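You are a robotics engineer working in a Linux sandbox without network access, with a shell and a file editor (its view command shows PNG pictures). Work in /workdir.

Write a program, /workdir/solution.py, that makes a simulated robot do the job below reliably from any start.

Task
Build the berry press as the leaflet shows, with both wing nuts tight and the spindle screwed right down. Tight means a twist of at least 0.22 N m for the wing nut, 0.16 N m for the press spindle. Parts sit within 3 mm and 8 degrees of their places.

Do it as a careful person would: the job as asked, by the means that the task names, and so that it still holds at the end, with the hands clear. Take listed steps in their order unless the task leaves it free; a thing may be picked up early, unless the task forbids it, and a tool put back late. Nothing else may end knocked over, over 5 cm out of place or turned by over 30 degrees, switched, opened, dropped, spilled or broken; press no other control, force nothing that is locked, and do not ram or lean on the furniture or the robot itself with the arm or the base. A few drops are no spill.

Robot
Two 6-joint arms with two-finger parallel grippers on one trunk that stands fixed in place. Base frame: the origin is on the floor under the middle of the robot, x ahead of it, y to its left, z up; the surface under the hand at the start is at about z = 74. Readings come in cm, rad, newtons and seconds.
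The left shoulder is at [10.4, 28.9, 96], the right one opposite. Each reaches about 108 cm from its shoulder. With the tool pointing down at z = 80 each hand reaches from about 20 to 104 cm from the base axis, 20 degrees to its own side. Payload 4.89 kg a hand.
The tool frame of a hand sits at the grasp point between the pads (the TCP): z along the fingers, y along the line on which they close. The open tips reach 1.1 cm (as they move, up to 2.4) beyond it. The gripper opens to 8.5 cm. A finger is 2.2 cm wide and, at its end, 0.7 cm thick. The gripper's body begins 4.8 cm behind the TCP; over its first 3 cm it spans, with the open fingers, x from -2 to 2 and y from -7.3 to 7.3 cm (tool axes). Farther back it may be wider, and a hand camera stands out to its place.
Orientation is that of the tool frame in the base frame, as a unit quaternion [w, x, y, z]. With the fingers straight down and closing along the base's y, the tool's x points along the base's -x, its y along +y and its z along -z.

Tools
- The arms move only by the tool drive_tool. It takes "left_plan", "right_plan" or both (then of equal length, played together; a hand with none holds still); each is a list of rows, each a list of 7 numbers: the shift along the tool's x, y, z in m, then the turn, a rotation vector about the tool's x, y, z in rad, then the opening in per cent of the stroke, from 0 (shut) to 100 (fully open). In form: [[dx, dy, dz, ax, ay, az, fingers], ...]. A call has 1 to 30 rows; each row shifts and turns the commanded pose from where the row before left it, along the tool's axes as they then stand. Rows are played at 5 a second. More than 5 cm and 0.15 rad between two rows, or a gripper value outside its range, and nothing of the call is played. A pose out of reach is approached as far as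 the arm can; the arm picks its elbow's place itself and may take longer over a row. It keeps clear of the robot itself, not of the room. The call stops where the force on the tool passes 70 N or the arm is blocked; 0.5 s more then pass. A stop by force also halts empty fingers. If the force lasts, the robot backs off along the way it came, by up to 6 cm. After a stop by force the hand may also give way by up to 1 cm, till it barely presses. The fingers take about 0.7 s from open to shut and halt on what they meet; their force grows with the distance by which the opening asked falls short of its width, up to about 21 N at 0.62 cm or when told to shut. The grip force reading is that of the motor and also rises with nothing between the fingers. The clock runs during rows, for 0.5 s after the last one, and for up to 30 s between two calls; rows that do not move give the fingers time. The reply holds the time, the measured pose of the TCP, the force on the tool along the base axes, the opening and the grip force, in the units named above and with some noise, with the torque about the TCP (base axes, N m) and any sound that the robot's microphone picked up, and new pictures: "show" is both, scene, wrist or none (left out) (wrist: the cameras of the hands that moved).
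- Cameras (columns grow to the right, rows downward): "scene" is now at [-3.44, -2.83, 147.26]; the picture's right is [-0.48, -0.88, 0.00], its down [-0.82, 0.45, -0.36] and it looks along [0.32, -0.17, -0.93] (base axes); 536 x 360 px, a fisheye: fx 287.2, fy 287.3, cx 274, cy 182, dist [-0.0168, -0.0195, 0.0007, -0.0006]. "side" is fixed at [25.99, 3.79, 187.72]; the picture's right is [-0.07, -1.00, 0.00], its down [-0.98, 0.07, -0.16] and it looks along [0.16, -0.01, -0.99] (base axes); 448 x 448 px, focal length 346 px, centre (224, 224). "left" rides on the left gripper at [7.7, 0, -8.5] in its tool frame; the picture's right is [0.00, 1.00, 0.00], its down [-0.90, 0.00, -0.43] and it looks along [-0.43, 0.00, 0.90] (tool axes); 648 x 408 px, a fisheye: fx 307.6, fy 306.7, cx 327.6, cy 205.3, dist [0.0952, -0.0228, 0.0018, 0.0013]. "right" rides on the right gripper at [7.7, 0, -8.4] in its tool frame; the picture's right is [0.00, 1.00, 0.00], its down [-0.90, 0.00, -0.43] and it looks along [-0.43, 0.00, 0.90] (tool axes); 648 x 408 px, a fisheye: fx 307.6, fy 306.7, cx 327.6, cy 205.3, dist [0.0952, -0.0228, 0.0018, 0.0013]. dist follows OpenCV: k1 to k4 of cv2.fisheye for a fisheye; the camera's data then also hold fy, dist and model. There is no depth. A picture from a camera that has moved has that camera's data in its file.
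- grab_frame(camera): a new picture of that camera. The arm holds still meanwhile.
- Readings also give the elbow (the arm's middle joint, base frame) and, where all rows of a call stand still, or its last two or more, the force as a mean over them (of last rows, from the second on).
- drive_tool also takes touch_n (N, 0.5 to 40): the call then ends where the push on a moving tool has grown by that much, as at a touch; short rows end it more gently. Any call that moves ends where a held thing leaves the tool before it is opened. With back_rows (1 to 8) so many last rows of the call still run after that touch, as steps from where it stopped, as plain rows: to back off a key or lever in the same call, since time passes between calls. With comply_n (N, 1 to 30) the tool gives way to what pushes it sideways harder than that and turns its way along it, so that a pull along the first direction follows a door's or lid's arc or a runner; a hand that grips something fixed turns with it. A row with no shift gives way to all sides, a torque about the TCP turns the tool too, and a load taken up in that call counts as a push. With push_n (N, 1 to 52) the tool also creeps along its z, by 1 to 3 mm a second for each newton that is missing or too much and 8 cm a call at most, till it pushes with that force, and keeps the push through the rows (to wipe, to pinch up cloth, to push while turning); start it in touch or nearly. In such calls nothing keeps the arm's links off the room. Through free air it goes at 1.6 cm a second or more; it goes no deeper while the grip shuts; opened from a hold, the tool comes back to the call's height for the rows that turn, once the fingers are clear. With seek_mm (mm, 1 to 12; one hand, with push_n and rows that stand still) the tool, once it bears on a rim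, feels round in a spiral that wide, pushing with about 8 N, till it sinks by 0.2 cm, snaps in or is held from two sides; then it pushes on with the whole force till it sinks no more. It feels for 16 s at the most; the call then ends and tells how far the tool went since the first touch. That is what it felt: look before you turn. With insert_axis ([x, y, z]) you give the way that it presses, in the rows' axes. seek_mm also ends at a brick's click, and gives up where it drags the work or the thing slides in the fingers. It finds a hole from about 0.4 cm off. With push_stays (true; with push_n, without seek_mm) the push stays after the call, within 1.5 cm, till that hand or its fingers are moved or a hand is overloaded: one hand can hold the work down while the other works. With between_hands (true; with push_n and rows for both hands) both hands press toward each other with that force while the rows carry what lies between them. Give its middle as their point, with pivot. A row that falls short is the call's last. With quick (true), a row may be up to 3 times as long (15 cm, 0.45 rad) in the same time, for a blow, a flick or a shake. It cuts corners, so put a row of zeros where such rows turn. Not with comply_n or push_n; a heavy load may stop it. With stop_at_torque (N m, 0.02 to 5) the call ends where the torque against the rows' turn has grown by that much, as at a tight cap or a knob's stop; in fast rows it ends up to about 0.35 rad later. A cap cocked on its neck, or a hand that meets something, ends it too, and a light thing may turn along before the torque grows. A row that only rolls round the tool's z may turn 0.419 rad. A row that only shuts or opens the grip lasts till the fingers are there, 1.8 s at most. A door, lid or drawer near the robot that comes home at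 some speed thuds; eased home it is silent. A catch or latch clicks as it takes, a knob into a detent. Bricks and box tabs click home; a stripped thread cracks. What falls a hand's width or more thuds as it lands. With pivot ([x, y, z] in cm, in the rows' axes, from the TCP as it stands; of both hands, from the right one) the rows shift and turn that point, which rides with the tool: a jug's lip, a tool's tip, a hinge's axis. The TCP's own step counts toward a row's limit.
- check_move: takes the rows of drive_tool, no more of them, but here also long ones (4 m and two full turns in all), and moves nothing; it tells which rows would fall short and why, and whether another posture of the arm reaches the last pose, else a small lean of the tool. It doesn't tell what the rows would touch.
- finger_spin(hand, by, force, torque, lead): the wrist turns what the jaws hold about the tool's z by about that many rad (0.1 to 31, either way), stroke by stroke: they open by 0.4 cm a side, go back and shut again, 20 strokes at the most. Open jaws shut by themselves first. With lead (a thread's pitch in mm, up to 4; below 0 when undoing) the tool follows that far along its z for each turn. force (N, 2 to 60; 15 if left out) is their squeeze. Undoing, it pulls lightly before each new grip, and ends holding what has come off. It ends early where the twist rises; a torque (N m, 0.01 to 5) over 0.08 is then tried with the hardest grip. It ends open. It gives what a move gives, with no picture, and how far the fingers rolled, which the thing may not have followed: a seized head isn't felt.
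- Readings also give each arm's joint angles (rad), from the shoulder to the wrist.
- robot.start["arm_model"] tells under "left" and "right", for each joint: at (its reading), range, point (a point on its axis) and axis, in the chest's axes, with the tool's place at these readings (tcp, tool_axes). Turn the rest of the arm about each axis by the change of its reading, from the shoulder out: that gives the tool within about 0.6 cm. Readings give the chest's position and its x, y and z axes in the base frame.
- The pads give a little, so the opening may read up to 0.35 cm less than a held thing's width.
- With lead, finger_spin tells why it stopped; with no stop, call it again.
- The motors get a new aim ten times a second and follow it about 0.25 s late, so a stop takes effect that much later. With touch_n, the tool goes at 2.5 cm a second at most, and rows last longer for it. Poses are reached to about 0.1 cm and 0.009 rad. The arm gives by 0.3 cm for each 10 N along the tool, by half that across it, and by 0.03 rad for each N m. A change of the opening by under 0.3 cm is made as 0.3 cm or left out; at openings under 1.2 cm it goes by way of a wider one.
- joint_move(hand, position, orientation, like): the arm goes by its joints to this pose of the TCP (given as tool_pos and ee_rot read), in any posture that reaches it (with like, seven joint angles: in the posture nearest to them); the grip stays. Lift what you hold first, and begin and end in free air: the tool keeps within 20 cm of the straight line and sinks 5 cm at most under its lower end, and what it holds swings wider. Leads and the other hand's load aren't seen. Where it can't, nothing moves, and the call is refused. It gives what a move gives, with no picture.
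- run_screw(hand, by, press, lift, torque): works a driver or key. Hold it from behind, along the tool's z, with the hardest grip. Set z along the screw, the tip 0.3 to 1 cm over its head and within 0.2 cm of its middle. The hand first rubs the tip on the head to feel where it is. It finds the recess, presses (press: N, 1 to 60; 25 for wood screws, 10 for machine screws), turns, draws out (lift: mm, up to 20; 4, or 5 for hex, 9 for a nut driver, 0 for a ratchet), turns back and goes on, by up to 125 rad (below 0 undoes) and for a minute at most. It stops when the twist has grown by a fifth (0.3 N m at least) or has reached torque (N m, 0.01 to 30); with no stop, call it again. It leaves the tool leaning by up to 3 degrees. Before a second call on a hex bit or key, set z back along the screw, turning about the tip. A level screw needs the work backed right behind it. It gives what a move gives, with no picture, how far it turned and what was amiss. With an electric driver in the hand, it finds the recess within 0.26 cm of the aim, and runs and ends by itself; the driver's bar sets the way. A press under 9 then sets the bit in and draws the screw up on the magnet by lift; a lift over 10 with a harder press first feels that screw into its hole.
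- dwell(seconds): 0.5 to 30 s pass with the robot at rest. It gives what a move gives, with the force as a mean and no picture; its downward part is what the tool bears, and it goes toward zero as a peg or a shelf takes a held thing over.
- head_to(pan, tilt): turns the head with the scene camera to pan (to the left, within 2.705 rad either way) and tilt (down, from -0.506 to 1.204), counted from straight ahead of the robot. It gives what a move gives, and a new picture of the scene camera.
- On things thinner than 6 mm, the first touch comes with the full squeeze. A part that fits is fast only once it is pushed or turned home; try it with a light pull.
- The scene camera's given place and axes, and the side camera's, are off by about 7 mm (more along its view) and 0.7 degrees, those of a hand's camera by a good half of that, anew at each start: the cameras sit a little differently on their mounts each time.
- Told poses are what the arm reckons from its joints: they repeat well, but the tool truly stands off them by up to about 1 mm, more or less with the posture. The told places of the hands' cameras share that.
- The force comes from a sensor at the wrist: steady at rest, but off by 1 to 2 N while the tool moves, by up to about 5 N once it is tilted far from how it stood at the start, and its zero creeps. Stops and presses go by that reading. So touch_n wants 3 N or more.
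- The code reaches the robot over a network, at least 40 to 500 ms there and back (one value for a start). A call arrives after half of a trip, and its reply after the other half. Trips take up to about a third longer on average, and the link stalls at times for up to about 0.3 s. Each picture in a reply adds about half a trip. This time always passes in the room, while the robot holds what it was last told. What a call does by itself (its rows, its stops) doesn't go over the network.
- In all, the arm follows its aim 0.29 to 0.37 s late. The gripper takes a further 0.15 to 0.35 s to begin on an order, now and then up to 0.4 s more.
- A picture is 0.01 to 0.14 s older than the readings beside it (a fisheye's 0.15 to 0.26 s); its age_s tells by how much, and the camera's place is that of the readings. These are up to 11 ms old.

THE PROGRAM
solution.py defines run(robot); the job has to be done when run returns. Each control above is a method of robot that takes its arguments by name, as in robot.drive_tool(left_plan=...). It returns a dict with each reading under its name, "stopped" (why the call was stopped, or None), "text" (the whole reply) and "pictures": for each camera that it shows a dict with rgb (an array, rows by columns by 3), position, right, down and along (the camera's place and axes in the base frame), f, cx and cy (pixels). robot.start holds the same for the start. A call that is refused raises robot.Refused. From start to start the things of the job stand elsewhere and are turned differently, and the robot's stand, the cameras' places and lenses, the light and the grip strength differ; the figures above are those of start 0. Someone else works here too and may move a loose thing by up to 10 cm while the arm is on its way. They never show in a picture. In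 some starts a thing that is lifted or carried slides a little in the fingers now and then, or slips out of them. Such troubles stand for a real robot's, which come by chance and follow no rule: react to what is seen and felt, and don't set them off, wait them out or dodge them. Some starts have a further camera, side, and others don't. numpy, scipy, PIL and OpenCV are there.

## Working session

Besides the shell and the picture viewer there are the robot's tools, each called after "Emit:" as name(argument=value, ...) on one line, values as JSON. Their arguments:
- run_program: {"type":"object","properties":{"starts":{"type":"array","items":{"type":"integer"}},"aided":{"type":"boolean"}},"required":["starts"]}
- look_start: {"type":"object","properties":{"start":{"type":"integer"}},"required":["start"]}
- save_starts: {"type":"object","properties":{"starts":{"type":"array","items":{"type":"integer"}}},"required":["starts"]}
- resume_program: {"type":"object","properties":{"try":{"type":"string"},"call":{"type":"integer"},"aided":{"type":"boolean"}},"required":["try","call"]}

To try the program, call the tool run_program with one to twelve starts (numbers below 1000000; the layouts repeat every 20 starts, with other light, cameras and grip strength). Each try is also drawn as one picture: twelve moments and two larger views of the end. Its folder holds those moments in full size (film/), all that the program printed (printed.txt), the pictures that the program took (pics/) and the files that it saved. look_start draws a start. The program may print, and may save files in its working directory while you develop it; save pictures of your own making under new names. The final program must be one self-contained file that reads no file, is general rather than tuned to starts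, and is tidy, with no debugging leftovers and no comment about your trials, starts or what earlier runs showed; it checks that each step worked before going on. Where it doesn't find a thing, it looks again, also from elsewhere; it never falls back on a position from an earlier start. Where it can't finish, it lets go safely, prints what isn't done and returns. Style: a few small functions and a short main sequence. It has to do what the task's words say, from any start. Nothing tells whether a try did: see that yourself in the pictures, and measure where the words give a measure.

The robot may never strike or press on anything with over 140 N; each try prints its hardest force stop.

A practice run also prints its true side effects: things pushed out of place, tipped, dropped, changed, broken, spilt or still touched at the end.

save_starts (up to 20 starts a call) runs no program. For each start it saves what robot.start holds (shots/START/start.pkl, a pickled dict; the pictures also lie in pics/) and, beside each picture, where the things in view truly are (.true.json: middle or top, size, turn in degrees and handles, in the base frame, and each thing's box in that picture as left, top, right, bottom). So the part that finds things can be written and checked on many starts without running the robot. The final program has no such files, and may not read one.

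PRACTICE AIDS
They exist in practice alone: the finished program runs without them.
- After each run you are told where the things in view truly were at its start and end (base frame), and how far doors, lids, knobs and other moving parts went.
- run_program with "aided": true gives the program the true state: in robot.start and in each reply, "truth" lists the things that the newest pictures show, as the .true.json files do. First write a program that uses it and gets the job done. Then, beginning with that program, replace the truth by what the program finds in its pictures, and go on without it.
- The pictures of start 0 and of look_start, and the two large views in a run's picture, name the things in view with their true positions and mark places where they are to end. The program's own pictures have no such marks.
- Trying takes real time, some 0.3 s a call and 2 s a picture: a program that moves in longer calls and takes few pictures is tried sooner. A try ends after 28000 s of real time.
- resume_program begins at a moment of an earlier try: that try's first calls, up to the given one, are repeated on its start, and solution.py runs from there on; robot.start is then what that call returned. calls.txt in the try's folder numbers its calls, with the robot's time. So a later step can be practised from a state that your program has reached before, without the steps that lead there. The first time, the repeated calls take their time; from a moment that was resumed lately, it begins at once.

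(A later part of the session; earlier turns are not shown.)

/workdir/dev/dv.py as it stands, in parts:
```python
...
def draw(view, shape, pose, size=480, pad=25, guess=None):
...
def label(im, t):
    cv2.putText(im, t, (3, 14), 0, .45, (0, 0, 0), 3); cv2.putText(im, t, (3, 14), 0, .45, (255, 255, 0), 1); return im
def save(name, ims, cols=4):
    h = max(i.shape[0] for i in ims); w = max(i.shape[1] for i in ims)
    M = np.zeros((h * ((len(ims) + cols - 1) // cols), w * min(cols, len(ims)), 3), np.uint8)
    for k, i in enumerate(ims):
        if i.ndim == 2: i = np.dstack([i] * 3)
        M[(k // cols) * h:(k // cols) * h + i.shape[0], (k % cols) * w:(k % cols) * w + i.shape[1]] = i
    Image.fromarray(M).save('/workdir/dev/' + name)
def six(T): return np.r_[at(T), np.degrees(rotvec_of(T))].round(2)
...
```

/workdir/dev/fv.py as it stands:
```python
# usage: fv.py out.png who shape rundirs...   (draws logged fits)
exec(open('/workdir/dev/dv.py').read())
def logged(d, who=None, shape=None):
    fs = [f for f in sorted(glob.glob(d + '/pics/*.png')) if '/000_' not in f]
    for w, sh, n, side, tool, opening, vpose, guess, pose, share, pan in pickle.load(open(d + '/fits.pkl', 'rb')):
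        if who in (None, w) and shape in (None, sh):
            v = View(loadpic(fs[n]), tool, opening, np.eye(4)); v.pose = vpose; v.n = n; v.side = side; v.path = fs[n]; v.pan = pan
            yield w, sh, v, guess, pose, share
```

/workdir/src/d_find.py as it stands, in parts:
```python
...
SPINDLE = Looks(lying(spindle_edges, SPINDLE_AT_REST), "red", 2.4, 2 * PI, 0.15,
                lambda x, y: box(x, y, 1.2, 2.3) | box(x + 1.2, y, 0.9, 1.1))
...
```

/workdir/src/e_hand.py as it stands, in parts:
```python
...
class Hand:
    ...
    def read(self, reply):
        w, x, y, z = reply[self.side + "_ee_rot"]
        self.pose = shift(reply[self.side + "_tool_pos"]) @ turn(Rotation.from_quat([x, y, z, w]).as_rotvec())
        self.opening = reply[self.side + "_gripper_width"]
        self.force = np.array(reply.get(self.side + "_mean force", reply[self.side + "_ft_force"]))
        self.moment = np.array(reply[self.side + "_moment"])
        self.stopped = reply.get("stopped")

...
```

Emit:
run_program(starts=[0,1,2,3,4,5,6,7,8,9], aided=true)

```text
start 0: the program ran to its end; ended at 431 s after 241 calls; force stops 0; side effects: none; picture: runs/017_start0/film.png
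truly, at the start (base frame, cm): press pan middle [45.4, -1.0, 81.6], turned -84.0 degrees; pressing plate middle [28.0, 23.0, 76.8], turned -179.0 degrees; oak stave middle [45.5, 38.2, 78.6], turned -75.0 degrees; oak stave middle [46.8, 33.4, 78.6], turned -75.0 degrees; oak stave middle [48.1, 28.6, 78.6], turned -75.0 degrees; oak stave middle [49.4, 23.7, 78.6], turned -75.0 degrees; oak stave middle [50.5, 39.6, 78.6], turned -75.0 degrees; oak stave middle [51.8, 34.7, 78.6], turned -75.0 degrees; oak stave middle [53.1, 29.9, 78.6], turned -75.0 degrees; oak stave middle [54.4, 25.1, 78.6], turned -75.0 degrees; steel hoop middle [54.2, -29.4, 74.9], turned -101.0 degrees; press beam middle [23.7, -1.0, 75.1], turned 112.0 degrees; wing nut middle [25.6, -22.4, 75.1], turned -66.0 degrees; wing nut middle [33.9, -30.0, 75.1], turned -133.0 degrees; press spindle middle [27.4, -44.9, 75.6], turned -175.0 degrees; press leaflet middle [73.0, 6.0, 87.3], turned -94.0 degrees
truly, at the end (base frame, cm): press pan middle [45.4, -1.0, 81.6], turned -84.0 degrees; pressing plate middle [46.7, -0.9, 80.2], turned 158.0 degrees; oak stave middle [41.5, -1.4, 79.4], turned -84.0 degrees; oak stave middle [42.7, 2.5, 79.4], turned 51.0 degrees; oak stave middle [47.3, -6.0, 79.4], turned 6.0 degrees; oak stave middle [46.2, 4.4, 79.4], turned 6.0 degrees; oak stave middle [50.0, 3.2, 79.4], turned -39.0 degrees; oak stave middle [51.9, -0.3, 79.4], turned -84.0 degrees; oak stave middle [50.7, -4.1, 79.4], turned 51.0 degrees; oak stave middle [43.4, -4.9, 79.4], turned -39.0 degrees; steel hoop middle [46.7, -0.8, 82.8], turned -11.0 degrees; press beam middle [23.7, -1.0, 75.1], turned 112.0 degrees; wing nut middle [25.6, -22.4, 75.1], turned -66.0 degrees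; wing nut middle [33.9, -30.0, 75.1], turned -133.0 degrees; press spindle middle [27.4, -44.9, 75.6], turned -175.0 degrees; spindle block middle [42.0, -36.0, 76.8], turned -90.0 degrees
Trying again: the right hand didn't get there (stopped in row 4 (right hand): the held thing left the tool; the commanded pose is now the measured one).
Stopped at 'beam': there is no room to grip the beam. Not done: beam, first wing nut, second wing nut, spindle

start 1: the program ran to its end; ended at 1149 s after 606 calls; force stops 0; side effects: none; picture: runs/017_start1/film.png
truly, at the start (base frame, cm): press pan middle [46.8, -7.6, 81.6], turned -84.0 degrees; pressing plate middle [35.7, 27.2, 76.8], turned -123.0 degrees; oak stave middle [48.6, 26.2, 78.6], turned -70.0 degrees; oak stave middle [50.3, 21.5, 78.6], turned -70.0 degrees; oak stave middle [52.0, 16.8, 78.6], turned -70.0 degrees; oak stave middle [53.7, 12.1, 78.6], turned -70.0 degrees; oak stave middle [53.5, 28.0, 78.6], turned -70.0 degrees; oak stave middle [55.2, 23.3, 78.6], turned -70.0 degrees; oak stave middle [56.9, 18.6, 78.6], turned -70.0 degrees; oak stave middle [58.6, 13.9, 78.6], turned -70.0 degrees; steel hoop middle [46.6, -31.9, 74.9], turned 117.0 degrees; press beam middle [25.7, 3.3, 75.1], turned 76.0 degrees; wing nut middle [33.1, -32.5, 75.1], turned -66.0 degrees; wing nut middle [28.4, -35.6, 75.1], turned -98.0 degrees; press spindle middle [46.4, -50.2, 75.6], turned 2.0 degrees; stave rack middle [53.6, 20.0, 75.2], turned -70.0 degrees
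truly, at the end (base frame, cm): press pan middle [46.8, -7.6, 81.6], turned -84.0 degrees; pressing plate middle [48.0, -7.4, 80.2], turned -147.0 degrees; oak stave middle [42.9, -7.9, 79.4], turned -85.0 degrees; oak stave middle [44.1, -4.1, 79.4], turned 51.0 degrees; oak stave middle [48.6, -12.6, 79.4], turned 6.0 degrees; oak stave middle [47.6, -2.2, 79.4], turned 6.0 degrees; oak stave middle [51.4, -3.4, 79.4], turned -39.0 degrees; oak stave middle [53.3, -6.9, 79.4], turned -84.0 degrees; oak stave middle [52.1, -10.7, 79.4], turned 51.0 degrees; oak stave middle [44.8, -11.4, 79.4], turned -39.0 degrees; steel hoop middle [48.2, -7.4, 82.8], turned -178.0 degrees; press beam middle [48.0, -7.5, 87.3], turned 96.0 degrees; wing nut middle [47.0, 2.9, 89.1], turned -80.0 degrees; wing nut middle [49.1, -17.8, 89.1], turned -95.0 degrees; press spindle middle [46.4, -50.2, 75.6], turned 2.0 degrees; spindle block middle [45.2, -45.7, 76.8], turned -58.0 degrees
Trying again: the spindle is no longer where it was.
Trying again: the spindle is no longer where it was.
Trying again: the spindle is no longer where it was.
Trying again: the spindle is no longer where it was.
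Trying again: the spindle is no longer where it was.
Trying again: the spindle is no longer where it was.
Stopped at 'spindle': there is no such part to be seen and taken. Not done: spindle

start 2: the program ran to its end; ended at 434 s after 269 calls; force stops 0; side effects: bp stave0 is still touched; bp hoop is still touched; picture: runs/017_start2/film.png
truly, at the start (base frame, cm): press pan middle [45.7, -1.3, 81.6], turned -94.0 degrees; pressing plate middle [29.1, 24.3, 76.8], turned -70.0 degrees; oak stave middle [42.3, 33.8, 78.6], turned -98.0 degrees; oak stave middle [41.6, 28.8, 78.6], turned -98.0 degrees; oak stave middle [40.9, 23.9, 78.6], turned -98.0 degrees; oak stave middle [40.2, 18.9, 78.6], turned -98.0 degrees; oak stave middle [47.5, 33.0, 78.6], turned -98.0 degrees; oak stave middle [46.8, 28.1, 78.6], turned -98.0 degrees; oak stave middle [46.0, 23.1, 78.6], turned -98.0 degrees; oak stave middle [45.3, 18.2, 78.6], turned -98.0 degrees; steel hoop middle [45.8, -27.9, 74.9], turned -97.0 degrees; press beam middle [25.5, -1.5, 75.1], turned -106.0 degrees; wing nut middle [27.9, -23.5, 75.1], turned -62.0 degrees; wing nut middle [23.5, -34.4, 75.1], turned -59.0 degrees; press spindle middle [54.5, -46.5, 75.6], turned -134.0 degrees; press leaflet middle [75.0, -17.3, 87.3], turned -93.0 degrees
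truly, at the end (base frame, cm): press pan middle [45.7, -1.3, 81.6], turned -94.0 degrees; pressing plate middle [47.0, -1.4, 80.2], turned -104.0 degrees; oak stave middle [41.9, -47.8, 104.5], turned -1.0 degrees; oak stave middle [43.5, 2.5, 79.4], turned -139.0 degrees; oak stave middle [46.7, -6.6, 79.4], turned 176.0 degrees; oak stave middle [47.3, 3.8, 79.4], turned -3.0 degrees; oak stave middle [50.9, 2.0, 79.4], turned 132.0 degrees; oak stave middle [52.2, -1.7, 79.4], turned 87.0 degrees; oak stave middle [50.4, -5.3, 79.4], turned -139.0 degrees; oak stave middle [43.1, -4.8, 79.4], turned -49.0 degrees; steel hoop middle [42.1, -53.3, 108.8], turned -100.0 degrees; press beam middle [25.5, -1.5, 75.1], turned -106.0 degrees; wing nut middle [27.9, -23.5, 75.1], turned -62.0 degrees; wing nut middle [23.5, -34.4, 75.1], turned -59.0 degrees; press spindle middle [54.5, -46.5, 75.6], turned -134.0 degrees; spindle block middle [42.0, -41.0, 76.8], turned -90.0 degrees
Trying again: the hoop is no longer where it was.
Trying again: the hoop doesn't go in.
Stopped at 'hoop': the right hand didn't get there (stopped in row 19 (right hand): the held thing left the tool; the commanded pose is now the measured one). Not done: hoop, beam, first wing nut, second wing nut, spindle

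start 3: the program ran to its end; ended at 450 s after 261 calls; force stops 0; side effects: none; picture: runs/017_start3/film.png
truly, at the start (base frame, cm): press pan middle [47.7, -8.8, 81.6], turned -175.0 degrees; pressing plate middle [35.8, 24.7, 76.8], turned -129.0 degrees; oak stave middle [50.1, 30.1, 78.6], turned -76.0 degrees; oak stave middle [51.3, 25.3, 78.6], turned -76.0 degrees; oak stave middle [52.5, 20.4, 78.6], turned -76.0 degrees; oak stave middle [53.7, 15.6, 78.6], turned -76.0 degrees; oak stave middle [55.1, 31.4, 78.6], turned -76.0 degrees; oak stave middle [56.4, 26.5, 78.6], turned -76.0 degrees; oak stave middle [57.6, 21.7, 78.6], turned -76.0 degrees; oak stave middle [58.8, 16.8, 78.6], turned -76.0 degrees; steel hoop middle [54.3, -33.8, 74.9], turned -177.0 degrees; press beam middle [31.1, -12.0, 75.1], turned -87.0 degrees; wing nut middle [41.4, -29.8, 75.1], turned 161.0 degrees; wing nut middle [41.9, -35.2, 75.1], turned 134.0 degrees; press spindle middle [62.5, -48.6, 75.6], turned -134.0 degrees; stave rack middle [54.4, 23.5, 75.2], turned -76.0 degrees
truly, at the end (base frame, cm): press pan middle [47.7, -8.8, 81.6], turned -175.0 degrees; pressing plate middle [35.8, 24.7, 76.8], turned -129.0 degrees; oak stave middle [47.3, -4.9, 79.4], turned 5.0 degrees; oak stave middle [51.2, -6.1, 79.4], turned -40.0 degrees; oak stave middle [42.7, -10.6, 79.4], turned -85.0 degrees; oak stave middle [53.1, -9.6, 79.4], turned -85.0 degrees; oak stave middle [48.3, -15.2, 79.4], turned 6.0 degrees; oak stave middle [44.5, -14.1, 79.4], turned -40.0 degrees; oak stave middle [57.7, 21.7, 78.6], turned -76.0 degrees; oak stave middle [43.9, -6.7, 79.4], turned -130.0 degrees; steel hoop middle [54.3, -33.8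, 74.9], turned -177.0 degrees; press beam middle [31.1, -12.0, 75.1], turned -87.0 degrees; wing nut middle [41.4, -29.8, 75.1], turned 161.0 degrees; wing nut middle [41.9, -35.2, 75.1], turned 134.0 degrees; press spindle middle [62.5, -48.6, 75.6], turned -134.0 degrees; spindle block middle [47.0, -46.0, 76.8], turned -90.0 degrees
Trying again: the stave slipped out.
Stopped at 'staves': there is no such part to be seen and taken. Not done: staves, plate, hoop, beam, first wing nut, second wing nut, spindle

start 4: the program ran to its end; ended at 1232 s after 534 calls; force stops 0; side effects: none; picture: runs/017_start4/film.png
truly, at the start (base frame, cm): press pan middle [57.4, -4.5, 81.6], turned -178.0 degrees; pressing plate middle [43.0, 23.1, 76.8], turned 48.0 degrees; oak stave middle [62.3, 29.9, 78.6], turned -93.0 degrees; oak stave middle [62.0, 24.9, 78.6], turned -93.0 degrees; oak stave middle [61.7, 19.9, 78.6], turned -93.0 degrees; oak stave middle [61.4, 14.9, 78.6], turned -93.0 degrees; oak stave middle [67.5, 29.6, 78.6], turned -93.0 degrees; oak stave middle [67.2, 24.6, 78.6], turned -93.0 degrees; oak stave middle [66.9, 19.6, 78.6], turned -93.0 degrees; oak stave middle [66.6, 14.6, 78.6], turned -93.0 degrees; steel hoop middle [60.9, -28.9, 74.9], turned 155.0 degrees; press beam middle [34.2, 1.8, 75.1], turned 80.0 degrees; wing nut middle [37.5, -23.1, 75.1], turned 96.0 degrees; wing nut middle [39.6, -35.9, 75.1], turned 12.0 degrees; press spindle middle [67.0, -56.2, 75.6], turned -71.0 degrees; press leaflet middle [83.4, -13.5, 87.3], turned -89.0 degrees
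truly, at the end (base frame, cm): press pan middle [57.4, -4.5, 81.6], turned -178.0 degrees; pressing plate middle [57.4, -5.8, 80.2], turned 19.0 degrees; oak stave middle [57.2, -0.5, 79.4], turned -178.0 degrees; oak stave middle [60.9, -2.0, 79.4], turned -43.0 degrees; oak stave middle [52.2, -6.0, 79.4], turned -88.0 degrees; oak stave middle [62.6, -5.6, 79.4], turned -88.0 degrees; oak stave middle [61.2, -9.3, 79.4], turned -133.0 degrees; oak stave middle [57.6, -11.0, 79.4], turned 2.0 degrees; oak stave middle [53.8, -9.6, 79.4], turned -43.0 degrees; oak stave middle [53.6, -2.2, 79.4], turned 47.0 degrees; steel hoop middle [57.5, -5.7, 82.8], turned 157.0 degrees; press beam middle [57.4, -5.8, 87.3], turned -178.0 degrees; wing nut middle [67.8, -5.4, 89.1], turned 102.0 degrees; wing nut middle [47.0, -6.1, 89.1], turned 110.0 degrees; press spindle middle [57.4, -5.8, 87.3], turned -153.0 degrees; spindle block middle [52.0, -46.0, 76.8], turned -90.0 degrees
The press is built.

start 5: the program ran to its end; ended at 1278 s after 613 calls; force stops 0; side effects: none; picture: runs/017_start5/film.png
truly, at the start (base frame, cm): press pan middle [51.9, -8.4, 81.6], turned -103.0 degrees; pressing plate middle [32.7, 19.8, 76.8], turned 97.0 degrees; oak stave middle [53.7, 29.1, 78.6], turned -116.0 degrees; oak stave middle [51.5, 24.6, 78.6], turned -116.0 degrees; oak stave middle [49.3, 20.1, 78.6], turned -116.0 degrees; oak stave middle [47.1, 15.6, 78.6], turned -116.0 degrees; oak stave middle [58.4, 26.8, 78.6], turned -116.0 degrees; oak stave middle [56.2, 22.3, 78.6], turned -116.0 degrees; oak stave middle [54.0, 17.8, 78.6], turned -116.0 degrees; oak stave middle [51.7, 13.3, 78.6], turned -116.0 degrees; steel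 hoop middle [55.4, -32.5, 74.9], turned -26.0 degrees; press beam middle [28.6, -1.7, 75.1], turned -83.0 degrees; wing nut middle [36.2, -25.7, 75.1], turned -170.0 degrees; wing nut middle [34.7, -35.0, 75.1], turned 155.0 degrees; press spindle middle [55.7, -49.3, 75.6], turned 60.0 degrees; stave rack middle [52.7, 21.2, 75.2], turned -116.0 degrees
truly, at the end (base frame, cm): press pan middle [51.9, -8.4, 81.6], turned -103.0 degrees; pressing plate middle [53.3, -8.8, 80.2], turned 84.0 degrees; oak stave middle [48.1, -7.5, 79.4], turned 77.0 degrees; oak stave middle [50.4, -4.4, 79.4], turned -148.0 degrees; oak stave middle [52.0, -13.8, 79.4], turned 167.0 degrees; oak stave middle [54.3, -3.7, 79.4], turned 167.0 degrees; oak stave middle [57.5, -6.0, 79.4], turned 122.0 degrees; oak stave middle [58.2, -9.9, 79.4], turned 77.0 degrees; oak stave middle [55.8, -13.2, 79.4], turned -148.0 degrees; oak stave middle [48.7, -11.5, 79.4], turned 122.0 degrees; steel hoop middle [53.1, -8.8, 82.8], turned 51.0 degrees; press beam middle [53.1, -8.7, 87.3], turned -103.0 degrees; wing nut middle [50.8, -18.9, 89.1], turned -96.0 degrees; wing nut middle [55.4, 1.4, 89.1], turned 107.0 degrees; press spindle middle [53.1, -8.7, 87.3], turned -159.0 degrees; spindle block middle [47.0, -46.0, 76.8], turned -90.0 degrees
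Trying again: the wing nut is no longer where it was.
The press is built.

start 6: the program ran to its end; ended at 499 s after 279 calls; force stops 0; side effects: none; picture: runs/017_start6/film.png
truly, at the start (base frame, cm): press pan middle [59.1, -7.2, 81.6], turned -4.0 degrees; pressing plate middle [52.1, 13.8, 76.8], turned 116.0 degrees; oak stave middle [68.3, 28.3, 78.6], turned -103.0 degrees; oak stave middle [67.2, 23.5, 78.6], turned -103.0 degrees; oak stave middle [66.1, 18.6, 78.6], turned -103.0 degrees; oak stave middle [65.1, 13.7, 78.6], turned -103.0 degrees; oak stave middle [73.4, 27.2, 78.6], turned -103.0 degrees; oak stave middle [72.3, 22.3, 78.6], turned -103.0 degrees; oak stave middle [71.2, 17.4, 78.6], turned -103.0 degrees; oak stave middle [70.1, 12.6, 78.6], turned -103.0 degrees; steel hoop middle [58.2, -29.8, 74.9], turned -65.0 degrees; press beam middle [39.5, -5.7, 75.1], turned -92.0 degrees; wing nut middle [44.1, -26.3, 75.1], turned 99.0 degrees; wing nut middle [38.6, -28.4, 75.1], turned 158.0 degrees; press spindle middle [42.6, -42.8, 75.6], turned 60.0 degrees; press leaflet middle [86.5, -15.3, 87.3], turned -100.0 degrees
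truly, at the end (base frame, cm): press pan middle [59.1, -7.2, 81.6], turned -4.0 degrees; pressing plate middle [52.1, 13.8, 76.8], turned 116.0 degrees; oak stave middle [63.1, -2.5, 79.4], turned 131.0 degrees; oak stave middle [54.0, -5.6, 79.4], turned 86.0 degrees; oak stave middle [58.1, 29.0, 78.0], turned -103.0 degrees; oak stave middle [64.4, -6.3, 79.4], turned -94.0 degrees; oak stave middle [58.8, -11.2, 79.4], turned 176.0 degrees; oak stave middle [55.3, -9.3, 79.4], turned 131.0 degrees; oak stave middle [55.7, -2.1, 79.4], turned -139.0 degrees; oak stave middle [59.5, -0.7, 79.4], turned -4.0 degrees; steel hoop middle [58.2, -29.8, 74.9], turned -65.0 degrees; press beam middle [39.5, -5.7, 75.1], turned -92.0 degrees; wing nut middle [44.1, -26.3, 75.1], turned 99.0 degrees; wing nut middle [38.6, -28.4, 75.1], turned 158.0 degrees; press spindle middle [42.6, -42.8, 75.6], turned 60.0 degrees; spindle block middle [57.0, -46.0, 76.8], turned -90.0 degrees
Trying again: the stave doesn't go in.
Stopped at 'staves': there is no such part to be seen and taken. Not done: staves, plate, hoop, beam, first wing nut, second wing nut, spindle

start 7: the program ran to its end; ended at 1118 s after 537 calls; force stops 0; side effects: none; picture: runs/017_start7/film.png
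truly, at the start (base frame, cm): press pan middle [53.1, -7.9, 81.6], turned -104.0 degrees; pressing plate middle [34.9, 18.0, 76.8], turned 167.0 degrees; oak stave middle [52.6, 30.3, 78.6], turned -87.0 degrees; oak stave middle [52.9, 25.3, 78.6], turned -87.0 degrees; oak stave middle [53.2, 20.3, 78.6], turned -87.0 degrees; oak stave middle [53.5, 15.3, 78.6], turned -87.0 degrees; oak stave middle [57.8, 30.6, 78.6], turned -87.0 degrees; oak stave middle [58.1, 25.6, 78.6], turned -87.0 degrees; oak stave middle [58.4, 20.6, 78.6], turned -87.0 degrees; oak stave middle [58.7, 15.6, 78.6], turned -87.0 degrees; steel hoop middle [49.8, -33.0, 74.9], turned 25.0 degrees; press beam middle [31.8, -12.2, 75.1], turned -110.0 degrees; wing nut middle [33.5, -27.6, 75.1], turned -13.0 degrees; wing nut middle [32.1, -40.8, 75.1], turned 78.0 degrees; press spindle middle [34.5, -49.0, 75.6], turned -176.0 degrees; stave rack middle [55.7, 23.0, 75.2], turned -87.0 degrees
truly, at the end (base frame, cm): press pan middle [53.1, -7.9, 81.6], turned -104.0 degrees; pressing plate middle [54.2, -8.2, 80.2], turned 153.0 degrees; oak stave middle [49.2, -6.9, 79.4], turned -104.0 degrees; oak stave middle [51.7, -3.7, 79.4], turned 30.0 degrees; oak stave middle [53.1, -13.3, 79.4], turned -14.0 degrees; oak stave middle [55.6, -3.2, 79.4], turned -14.0 degrees; oak stave middle [58.8, -5.6, 79.4], turned -59.0 degrees; oak stave middle [59.3, -9.5, 79.4], turned -104.0 degrees; oak stave middle [57.0, -12.7, 79.4], turned 31.0 degrees; oak stave middle [49.9, -10.9, 79.4], turned -59.0 degrees; steel hoop middle [54.3, -8.2, 82.8], turned 71.0 degrees; press beam middle [54.3, -8.1, 87.3], turned -104.0 degrees; wing nut middle [56.9, 1.9, 89.1], turned -74.0 degrees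; wing nut middle [51.8, -18.3, 89.1], turned 93.0 degrees; press spindle middle [54.3, -8.1, 87.3], turned -146.0 degrees; spindle block middle [47.0, -46.0, 76.8], turned -90.0 degrees
The press is built.

start 8: the program ran to its end; ended at 449 s after 221 calls; force stops 0; side effects: none; picture: runs/017_start8/film.png
truly, at the start (base frame, cm): press pan middle [42.5, -7.2, 81.6], turned -95.0 degrees; pressing plate middle [38.7, 14.9, 76.8], turned 89.0 degrees; oak stave middle [53.4, 30.6, 78.6], turned -112.0 degrees; oak stave middle [51.6, 26.0, 78.6], turned -112.0 degrees; oak stave middle [49.7, 21.3, 78.6], turned -112.0 degrees; oak stave middle [47.8, 16.7, 78.6], turned -112.0 degrees; oak stave middle [58.3, 28.6, 78.6], turned -112.0 degrees; oak stave middle [56.4, 24.0, 78.6], turned -112.0 degrees; oak stave middle [54.5, 19.4, 78.6], turned -112.0 degrees; oak stave middle [52.6, 14.7, 78.6], turned -112.0 degrees; steel hoop middle [49.5, -32.6, 74.9], turned 84.0 degrees; press beam middle [26.8, -7.9, 75.1], turned -99.0 degrees; wing nut middle [34.7, -33.2, 75.1], turned -169.0 degrees; wing nut middle [24.3, -32.5, 75.1], turned 13.0 degrees; press spindle middle [35.7, -52.0, 75.6], turned -171.0 degrees; press leaflet middle [71.4, -16.7, 87.3], turned -87.0 degrees
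truly, at the end (base frame, cm): press pan middle [42.5, -7.2, 81.6], turned -95.0 degrees; pressing plate middle [38.7, 14.9, 76.8], turned 89.0 degrees; oak stave middle [38.5, -6.8, 79.4], turned 84.0 degrees; oak stave middle [40.4, -3.3, 79.4], turned -141.0 degrees; oak stave middle [43.2, -12.5, 79.4], turned -6.0 degrees; oak stave middle [44.2, -2.1, 79.4], turned -5.0 degrees; oak stave middle [48.9, -7.8, 79.4], turned 85.0 degrees; oak stave middle [47.0, -11.3, 79.4], turned -141.0 degrees; oak stave middle [39.7, -10.6, 79.4], turned 130.0 degrees; oak stave middle [52.1, 14.9, 78.6], turned -113.0 degrees; steel hoop middle [49.5, -32.6, 74.9], turned 84.0 degrees; press beam middle [26.8, -7.9, 75.1], turned -99.0 degrees; wing nut middle [34.7, -33.2, 75.1], turned -169.0 degrees; wing nut middle [24.3, -32.5, 75.1], turned 13.0 degrees; press spindle middle [35.7, -52.0, 75.6], turned -171.0 degrees; spindle block middle [42.0, -46.0, 76.8], turned -90.0 degrees
Trying again: the stave is no longer where it was.
Stopped at 'staves': there is no such part to be seen and taken. Not done: staves, plate, hoop, beam, first wing nut, second wing nut, spindle

start 9: the program ran to its end; ended at 878 s after 465 calls; force stops 0; side effects: none; picture: runs/017_start9/film.png
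truly, at the start (base frame, cm): press pan middle [50.3, -9.7, 81.6], turned 72.0 degrees; pressing plate middle [35.1, 21.4, 76.8], turned -143.0 degrees; oak stave middle [51.0, 22.3, 78.6], turned -58.0 degrees; oak stave middle [53.6, 18.0, 78.6], turned -58.0 degrees; oak stave middle [56.2, 13.8, 78.6], turned -58.0 degrees; oak stave middle [58.9, 9.5, 78.6], turned -58.0 degrees; oak stave middle [55.4, 25.0, 78.6], turned -58.0 degrees; oak stave middle [58.1, 20.8, 78.6], turned -58.0 degrees; oak stave middle [60.7, 16.5, 78.6], turned -58.0 degrees; oak stave middle [63.3, 12.2, 78.6], turned -58.0 degrees; steel hoop middle [47.7, -33.6, 74.9], turned 84.0 degrees; press beam middle [31.7, 1.5, 75.1], turned 96.0 degrees; wing nut middle [36.8, -28.4, 75.1], turned -59.0 degrees; wing nut middle [28.3, -27.3, 75.1], turned -52.0 degrees; press spindle middle [56.3, -54.1, 75.6], turned -108.0 degrees; stave rack middle [57.1, 17.3, 75.2], turned -58.0 degrees
truly, at the end (base frame, cm): press pan middle [50.3, -9.7, 81.6], turned 72.0 degrees; pressing plate middle [49.0, -9.2, 80.2], turned 169.0 degrees; oak stave middle [44.1, -7.6, 79.4], turned -108.0 degrees; oak stave middle [46.7, -4.6, 79.4], turned 27.0 degrees; oak stave middle [47.4, -14.2, 79.4], turned -18.0 degrees; oak stave middle [50.7, -4.4, 79.4], turned -19.0 degrees; oak stave middle [53.7, -6.9, 79.4], turned -63.0 degrees; oak stave middle [54.0, -11.0, 79.4], turned -108.0 degrees; oak stave middle [51.4, -14.0, 79.4], turned 27.0 degrees; oak stave middle [44.4, -11.6, 79.4], turned -63.0 degrees; steel hoop middle [49.1, -9.3, 82.8], turned -175.0 degrees; press beam middle [49.0, -9.4, 87.3], turned 72.0 degrees; wing nut middle [52.4, 0.6, 89.1], turned -85.0 degrees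; wing nut middle [48.0, -26.6, 75.1], turned -56.0 degrees; press spindle middle [56.3, -54.1, 75.6], turned -108.0 degrees; spindle block middle [55.5, -47.8, 76.8], turned -67.0 degrees
Trying again: the wing nut is no longer where it was.
Trying again: the wing nut is no longer where it was.
Trying again: the wing nut is no longer where it was.
Trying again: the wing nut is no longer where it was.
Trying again: the wing nut is no longer where it was.
Stopped at 'second wing nut': there is no such part to be seen and taken. Not done: second wing nut, spindle
```

```bash
cd /workdir; head -1 runs/017_start0/log.txt | cut -c1-700; cat > dev/sm.py <<'EOF'
import sys,glob,re
import numpy as np
for d in sorted(glob.glob(f'/workdir/runs/{sys.argv[1]}_*'), key=lambda d:int(d.split('start')[1])):
    out=[]
    for l in open(d+'/log.txt'):
        if 'went_in' in l:
            v=np.array(re.search(r'\[(.*?)\]',l).group(1).split(),float); nm=l.split()[3]
            out.append((nm[:2] if 'True' in l else '')+('(%.1f)'%v[2] if 'False' in l or v[2]>.4 else '')+(' ' if 'True' in l else ''))
        elif 'thread_caught' in l: out.append('nut ' if 'True' in l else '(n)')
        elif 'tighten' in l:
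            m=eval(l[l.index('['):]); out.append('T%d:%.2f/%.2f '%(len(m),m[-1],max(m)))
        elif 'FAILED' in l: out.append('<'+' '.join(l.split()[3:6]+l.split()[-2:])+'> ')
        elif 'set_aside' in l: out.append('aside ')
    print(d.split('_')[1][5:], ''.join(out)[:600])
EOF
python3 dev/sm.py 017
```

```text
   6.0 ['stopped', 'text', 'taken', 'truth', 'pictures']
0 st st st(0.5) st st st st st pl <the right hand one) #206> ho <there is no beam #239> <there is no beam #239> 
1 (2.1)st st st st st st st st pl ho be nut T16:0.56/0.56 aside nut T15:0.55/0.55 <the spindle is was #508> <the spindle is was #527> <the spindle is was #546> <the spindle is was #565> <the spindle is was #584> <the spindle is was #603> <there is no taken #604> 
2 st st st st st st st st pl <the hoop is was #202> (0.8)(2.1)(2.0)(2.1)(2.1)(2.1)(2.0)(2.0)(2.1)(2.1)<the hoop doesn't in #265> <the right hand one) #267> <the right hand one) #267> 
3 (2.3)st st st st st <the stave slipped out #145> st (1.8)(2.1)st <there is no taken #259> 
4 st st st st (2.3)(2.4)(2.3)(2.2)(2.3)st st st st pl ho be nut T8:0.31/0.31 nut T9:0.34/0.34 sp T7:0.25/0.25 
5 st st st st st st st st pl (0.7)ho be <the wing nut was #241> nut T5:0.32/0.32 nut T10:0.31/0.31 aside sp T25:0.04/0.05 T7:0.24/0.24 
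6 st (2.7)(3.0)(2.5)(2.6)(2.7)(2.2)(2.4)(2.4)(2.9)(2.1)<the stave doesn't in #125> aside (2.2)st st st st st (1.9)st <there is no taken #277> 
7 st st st st st st st st pl ho be aside nut T5:0.30/0.30 nut T6:0.35/0.35 sp T8:0.23/0.23 
8 st st st st <the stave is was #123> st st st <there is no taken #219> 
9 st st st st st st st st pl ho be nut T16:0.68/0.68 aside <the wing nut was #385> <the wing nut was #404> <the wing nut was #423> <the wing nut was #443> <the wing nut was #462> <there is no taken #463> 
```

```bash
cd /workdir && echo S0; grep -v sightings runs/017_start0/log.txt | grep -B4 -A6 "left the tool" | cut -c1-170; tail -8 runs/017_start0/log.txt | cut -c1-220; echo S3; grep -v sightings runs/017_start3/log.txt | grep -B3 -A4 "left the tool" | cut -c1-170; grep RACK runs/017_start3/log.txt | tail -5;  grep RACK runs/017_start8/log.txt | tail -4; grep -B2 "pick FAILED" runs/017_start8/log.txt; echo S9; grep -B2 "pick FAILED" runs/017_start9/log.txt | tail -7; echo S1; grep -B3 "pick FAILED" runs/017_start1/log.txt | tail -9
```

```text
S0
 343.9 went_in #190 plate True [ 0.01 -0.02  0.11  0.06  0.05  0.08] F [-0.6  0.3 -1.1]
 346.6   fit check_seat plate_edges v53 [ 0.04 -0.   -0.03  0.03  0.68  0.  ] 0.70 [46.72 -0.84 77.35] T plate [46.7, -0.9, 80.2] 158.0 0
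 358.2   fit pick hoop_edges v55 [ 0.07 -0.02  0.05  0.    0.    0.01] 1.00 [ 54.26 -29.4   74.07] 
 364.2 pick #204 ('hoop', 'right', 1.48, 0.0)
 365.8    #206 ['stopped in row 4 (right hand): the held thing left the tool; the commanded pose is now the measured one']
 365.8 insert FAILED the right hand didn't get there (stopped in row 4 (right hand): the held thing left the tool; the commanded pose is now the measured one) #206
 399.9   fit pick hoop_edges v61 [-0.06 -0.01  0.03  0.    0.    0.  ] 1.00 [ 54.93 -28.24  74.04] 
 405.9 pick #227 ('hoop', 'right', 1.6, 0.0)
 411.0   fit insert hoop_edges v62 [0.01 0.02 0.18 2.21 0.04 0.01] 0.92 [46.74 -0.82 86.  ] T hoop [46.8, -0.8, 86.8] -11.0 2
 415.6 went_in #232 hoop True [-0.01 -0.12  0.06 -0.08 -0.08 -0.15] F [-0.1 -0.4 -3.4]
 418.5   fit check_seat hoop_edges v63 [-0.   -0.04  0.07  0.01 -0.02  0.  ] 0.96 [46.73 -0.83 81.94] T hoop [46.7, -0.8, 82.8] -11.0 0
 424.3 choose_grasp FAILED there is no room to grip the beam #239
 405.9 pick #227 ('hoop', 'right', 1.6, 0.0)
 411.0   fit insert hoop_edges v62 [0.01 0.02 0.18 2.21 0.04 0.01] 0.92 [46.74 -0.82 86.  ] T hoop [46.8, -0.8, 86.8] -11.0 2
 415.6 went_in #232 hoop True [-0.01 -0.12  0.06 -0.08 -0.08 -0.15] F [-0.1 -0.4 -3.4]
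 418.5   fit check_seat hoop_edges v63 [-0.   -0.04  0.07  0.01 -0.02  0.  ] 0.96 [46.73 -0.83 81.94] T hoop [46.7, -0.8, 82.8] -11.0 0
 424.3 sightings #239 BEAM v64 [[23.7, -1.0, 111.7]]
 424.3 choose_grasp FAILED there is no room to grip the beam #239
 424.3 mount FAILED there is no room to grip the beam #239
 430.5 end
S3
 229.5 went_in #134 stave True [-0.05  0.01  0.14  0.11 -0.26  0.09] F [ 0.3 -0.3  1.1]
 232.6   fit check_seat stave_edges v41 [-0.03 -0.01  0.   -0.33  0.7   0.05] 0.58 [43.9  -6.72 82.11] T stave [43.9, -6.7, 79.4] -130.0 0
 236.7   fit pick stave_top_edges v42 [-0.01  0.04  0.01  0.    0.    0.24] 0.94 [57.65 21.74 74.12] 
 242.4    #143 ['stopped in row 4 (left hand): the held thing left the tool; the commanded pose is now the measured one']
 242.4 pick #143 ('stave', 'left', 0.0, 0.0)
 246.2 insert FAILED the stave slipped out #145
 252.3   fit pick stave_top_edges v43 [ 0.14  0.06  0.01  0.    0.   -0.51] 0.81 [56.48 26.44 74.11] 
 258.4 pick #152 ('stave', 'left', 0.81, 0.0)
 388.9 sightings #231 RACK v67 []
 406.6 sightings #241 RACK v71 [[28.5, -13.7, 92.6], [28.4, -10.8, 92.4]]
 417.6 sightings #245 RACK v72 []
 421.3 sightings #249 RACK v73 []
 439.1 sightings #259 RACK v77 []
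 364.2 sightings #189 RACK v56 []
 387.8 sightings #199 RACK v60 []
 413.4 sightings #209 RACK v64 []
 437.9 sightings #219 RACK v68 []
 233.4   fit check_seat stave_edges v37 [ 0.16 -0.01 -0.23  0.03  2.07 -0.15] 0.58 [38.46 -6.93 81.81] T stave [38.5, -6.8, 79.4] 84.0 0
 240.4   fit pick stave_top_edges v38 [-0.01 -0.35  0.01  0.    0.   -0.13] 0.53 [52.86 14.57 74.06] 
 242.7 pick FAILED the stave is no longer where it was #123
S9
 829.5 sightings #439 NUT v90 [[47.9, -26.7, 123.9]]
 834.7   fit pick nut_edges v91 [-0.02  0.09 -0.    0.    0.    0.02] 0.90 [ 47.99 -26.66  73.96] 
 836.3 pick FAILED the wing nut is no longer where it was #443
--
 864.6 sightings #458 NUT v96 [[47.9, -26.7, 123.5]]
 869.5   fit pick nut_edges v97 [0.04 0.1  0.   0.   0.   0.33] 0.92 [ 48.02 -26.65  73.98] 
 871.8 pick FAILED the wing nut is no longer where it was #462
S1
1087.6 sightings #576 BLOCK v100 [[45.3, -45.8, 31.4]]
1095.0 sightings #580 SPINDLE v101 [[43.9, -51.7, -150.4]]
1101.8   fit pick <lambda> v102 [-0.03 -0.06 -0.01  0.    0.    0.12] 0.49 [ 43.9  -51.6   73.85] 
1103.1 pick FAILED the spindle is no longer where it was #584
--
1124.7 sightings #595 BLOCK v106 [[45.3, -45.7, 31.7], [89.5, 27.5, -0.4]]
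1131.9 sightings #599 SPINDLE v107 [[43.9, -51.6, -150.4]]
1138.8   fit pick <lambda> v108 [-0.06  0.01 -0.01  0.    0.    0.46] 0.51 [ 43.96 -51.61  73.93] 
1140.2 pick FAILED the spindle is no longer where it was #603
```

```bash
cd /workdir && for s in 1 9 4; do grep -B9 "tighten" runs/017_start$s/log.txt | grep -E "stopped|tighten" | cut -c1-150 | sed 's/; the commanded.*//' | head -9; done; echo S6; grep -E "fit insert|went_in" runs/017_start6/log.txt | sed -n 3,16p | cut -c1-150; echo S4;  grep -E "fit insert|went_in" runs/017_start4/log.txt | sed -n 9,20p | cut -c1-150
```

```text
 608.0    #317 ['stopped in row 9 (right hand): the torque grew by the amount asked
 630.8    #337 ['stopped in row 2 (right hand): the held thing left the tool
 644.9 tighten #349 True [0.06, 0.14, 0.16, 0.18, 0.21, 0.0, 0.08, 0.23, 0.0, 0.0, -0.04, -0.02, -0.01, 0.06, 0.19, 0.56]
 898.1    #467 ['stopped in row 9 (right hand): the torque grew by the amount asked
 920.3    #487 ['stopped in row 2 (right hand): the held thing left the tool
 933.2 tighten #497 True [-0.03, 0.04, 0.12, 0.12, 0.16, 0.19, 0.21, -0.01, 0.11, -0.04, -0.02, -0.01, 0.03, 0.18, 0.55]
 624.0    #313 ['stopped in row 10 (right hand): the torque grew by the amount asked
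 624.9    #314 ['stopped in row 1 (right hand): the held thing left the tool
 649.1    #333 ['stopped in row 2 (right hand): the held thing left the tool
 655.1    #337 ['stopped in row 2 (right hand): the held thing left the tool
 656.4    #338 ['stopped in row 1 (right hand): the held thing left the tool
 658.1    #339 ['stopped in row 2 (right hand): the held thing left the tool
 659.5    #340 ['stopped in row 1 (right hand): the held thing left the tool
 662.2    #342 ['stopped in row 1 (right hand): the held thing left the tool
 666.5 tighten #345 True [0.02, 0.02, 0.03, 0.04, 0.18, 0.03, 0.01, 0.04, 0.16, 0.05, 0.21, 0.0, 0.14, 0.01, 0.49, 0.68]
 725.3    #333 ['stopped in row 9 (right hand): the torque grew by the amount asked
 746.8 tighten #349 True [0.05, 0.13, 0.16, 0.19, 0.23, 0.25, 0.29, 0.31]
 990.5    #435 ['stopped in row 10 (right hand): the torque grew by the amount asked
1014.7 tighten #453 True [0.03, 0.02, 0.1, 0.19, 0.23, 0.25, 0.28, 0.29, 0.34]
1203.6    #515 ['stopped in row 17 (right hand): the torque grew by the amount asked
1222.3 tighten #529 True [0.15, 0.17, 0.18, 0.2, 0.21, 0.23, 0.25]
S6
 162.7   fit insert stave_edges v30 [ 0.06 -0.03  0.29  0.    4.84  0.04] 0.87 [54.07 -5.81 91.21] T stave [54.1, -5.9, 87.9] 86.0 1
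 165.9 went_in #88 stave False [ 0.    0.02  2.68 -0.07  0.04 -0.02] F [-0.8  0.2  1.2]
 167.7   fit insert stave_edges v31 [ 0.24  0.02  0.44 -0.04  8.82 -0.01] 0.77 [54.1  -5.87 91.3 ] T stave [54.1, -6.0, 87.6] 86.0 6
 170.8 went_in #92 stave False [-0.05 -0.02  2.96  0.27 -0.24 -0.26] F [-1.4  0.3  1.8]
 172.6   fit insert stave_edges v32 [ 0.18  0.   -0.41 -0.09 -4.24 -0.01] 0.69 [54.08 -5.89 90.52] T stave [54.0, -6.3, 87.3] 86.0 14
 175.4 went_in #96 stave False [ 0.03  0.08  2.54 -0.44  0.02  0.08] F [-1.4  1.  -0.1]
 177.2   fit insert stave_edges v33 [-0.1  -0.02  0.06 -0.01 -0.59  0.01] 0.77 [54.13 -5.58 91.01] T stave [54.1, -5.9, 87.7] 86.0 10
 180.4 went_in #100 stave False [-0.   -0.05  2.65  0.38 -0.21  0.12] F [-0.1  0.6  0.6]
 182.2   fit insert stave_edges v34 [-0.1   0.01  0.01 -0.07 -1.08 -0.04] 0.79 [53.92 -5.56 90.9 ] T stave [53.9, -5.9, 87.5] 86.0 9
 185.2 went_in #104 stave False [ 0.15 -0.05  2.7  -0.02  0.16  0.16] F [0.1 0.8 1.4]
 187.0   fit insert stave_edges v35 [ 0.6   0.01 -0.27 -0.09  4.46 -0.01] 0.87 [54.07 -6.42 90.6 ] T stave [54.1, -6.1, 87.5] 86.0 8
 190.5 went_in #108 stave False [-0.17 -0.01  2.23  0.06 -0.2  -0.38] F [-0.9  1.9  1.7]
 192.3   fit insert stave_edges v36 [-0.14  0.02  0.06  0.04 -0.48 -0.01] 0.81 [54.1  -5.52 90.92] T stave [54.1, -5.6, 87.8] 86.0 12
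 195.7 went_in #112 stave False [ 0.2   0.13  2.4  -0.5  -0.19  0.26] F [-0.7  0.6  0.3]
S4
 265.2   fit insert stave_edges v39 [ 0.05  0.02  0.29 -0.02 -0.04 -0.  ] 0.87 [53.55 -2.21 91.43] T stave [53.7, -2.1, 88.3] 47.0 0
 269.5 went_in #130 stave False [ 0.04 -0.06  2.33 -0.03  0.05 -0.21] F [-0.4 -1.   1.2]
 271.6   fit insert stave_edges v40 [-0.07 -0.01  0.08  0.09 -0.68  0.05] 0.87 [53.45 -2.26 91.22] T stave [53.6, -2.1, 88.1] 47.0 0
 275.8 went_in #134 stave False [-0.04  0.    2.42  0.18 -0.06  0.45] F [-0.1 -0.6  1.9]
 277.9   fit insert stave_edges v41 [ 0.04  0.02 -0.08  0.03 -0.37  0.02] 0.90 [53.54 -2.09 91.03] T stave [53.7, -2.0, 87.9] 47.0 0
 282.2 went_in #138 stave False [ 0.02  0.08  2.32 -0.22  0.01 -0.14] F [-0.2 -0.8  1.5]
 284.3   fit insert stave_edges v42 [ 0.03  0.   -0.    0.01 -0.1   0.03] 0.88 [53.43 -2.12 91.15] T stave [53.6, -2.0, 88.1] 47.0 0
 288.7 went_in #142 stave False [-0.06 -0.12  2.17  0.4  -0.11  0.04] F [-0.6 -0.3 -0.1]
 290.7   fit insert stave_edges v43 [ 0.    0.03  0.01  0.14  0.17 -0.02] 0.90 [53.64 -2.25 91.18] T stave [53.7, -2.2, 88.1] 47.0 1
 295.0 went_in #146 stave False [ 0.14 -0.03  2.33 -0.43  0.12 -0.12] F [-0.5 -0.7  1.8]
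 297.1   fit insert stave_edges v44 [-0.   -0.05 -0.06 -0.06 -0.06  0.06] 0.90 [53.61 -2.13 91.1 ] T stave [53.7, -2.0, 88.1] 47.0 0
 303.2 went_in #150 stave True [-0.13  0.02  0.24  0.08 -0.06  0.08] F [ 0.  -0.8  1.4]
```

```bash
cd /workdir && cat > dev/t8.py <<'EOF'
exec(open('/workdir/dev/fv.py').read())
ims=[]
for s,ks in ((6,(1,2,3,6)),(4,(4,5,9))):
    L=list(logged(f'runs/017_start{s}','insert','stave_edges'))
    for k in ks:
        w,sh,v,guess,pose,share=L[k]
        ims.append(label(draw(v, stave_edges, pose, size=400), f'{s} {v.n} {share:.2f}'))
w,sh,v,guess,pose,share=list(logged(f'runs/017_start1','pick'))[-1]
ims.append(label(draw(v, SPINDLE.edges, pose, size=400,pad=90), f'{v.n} {share:.2f}')); print(six(inv(pose)@v.tool), v.opening)
save('o.png', ims, 4)
EOF
python3 dev/t8.py
```

```text
[   0.5    -0.12    6.96   -0.62 -144.12   -0.3 ] 6.44
```

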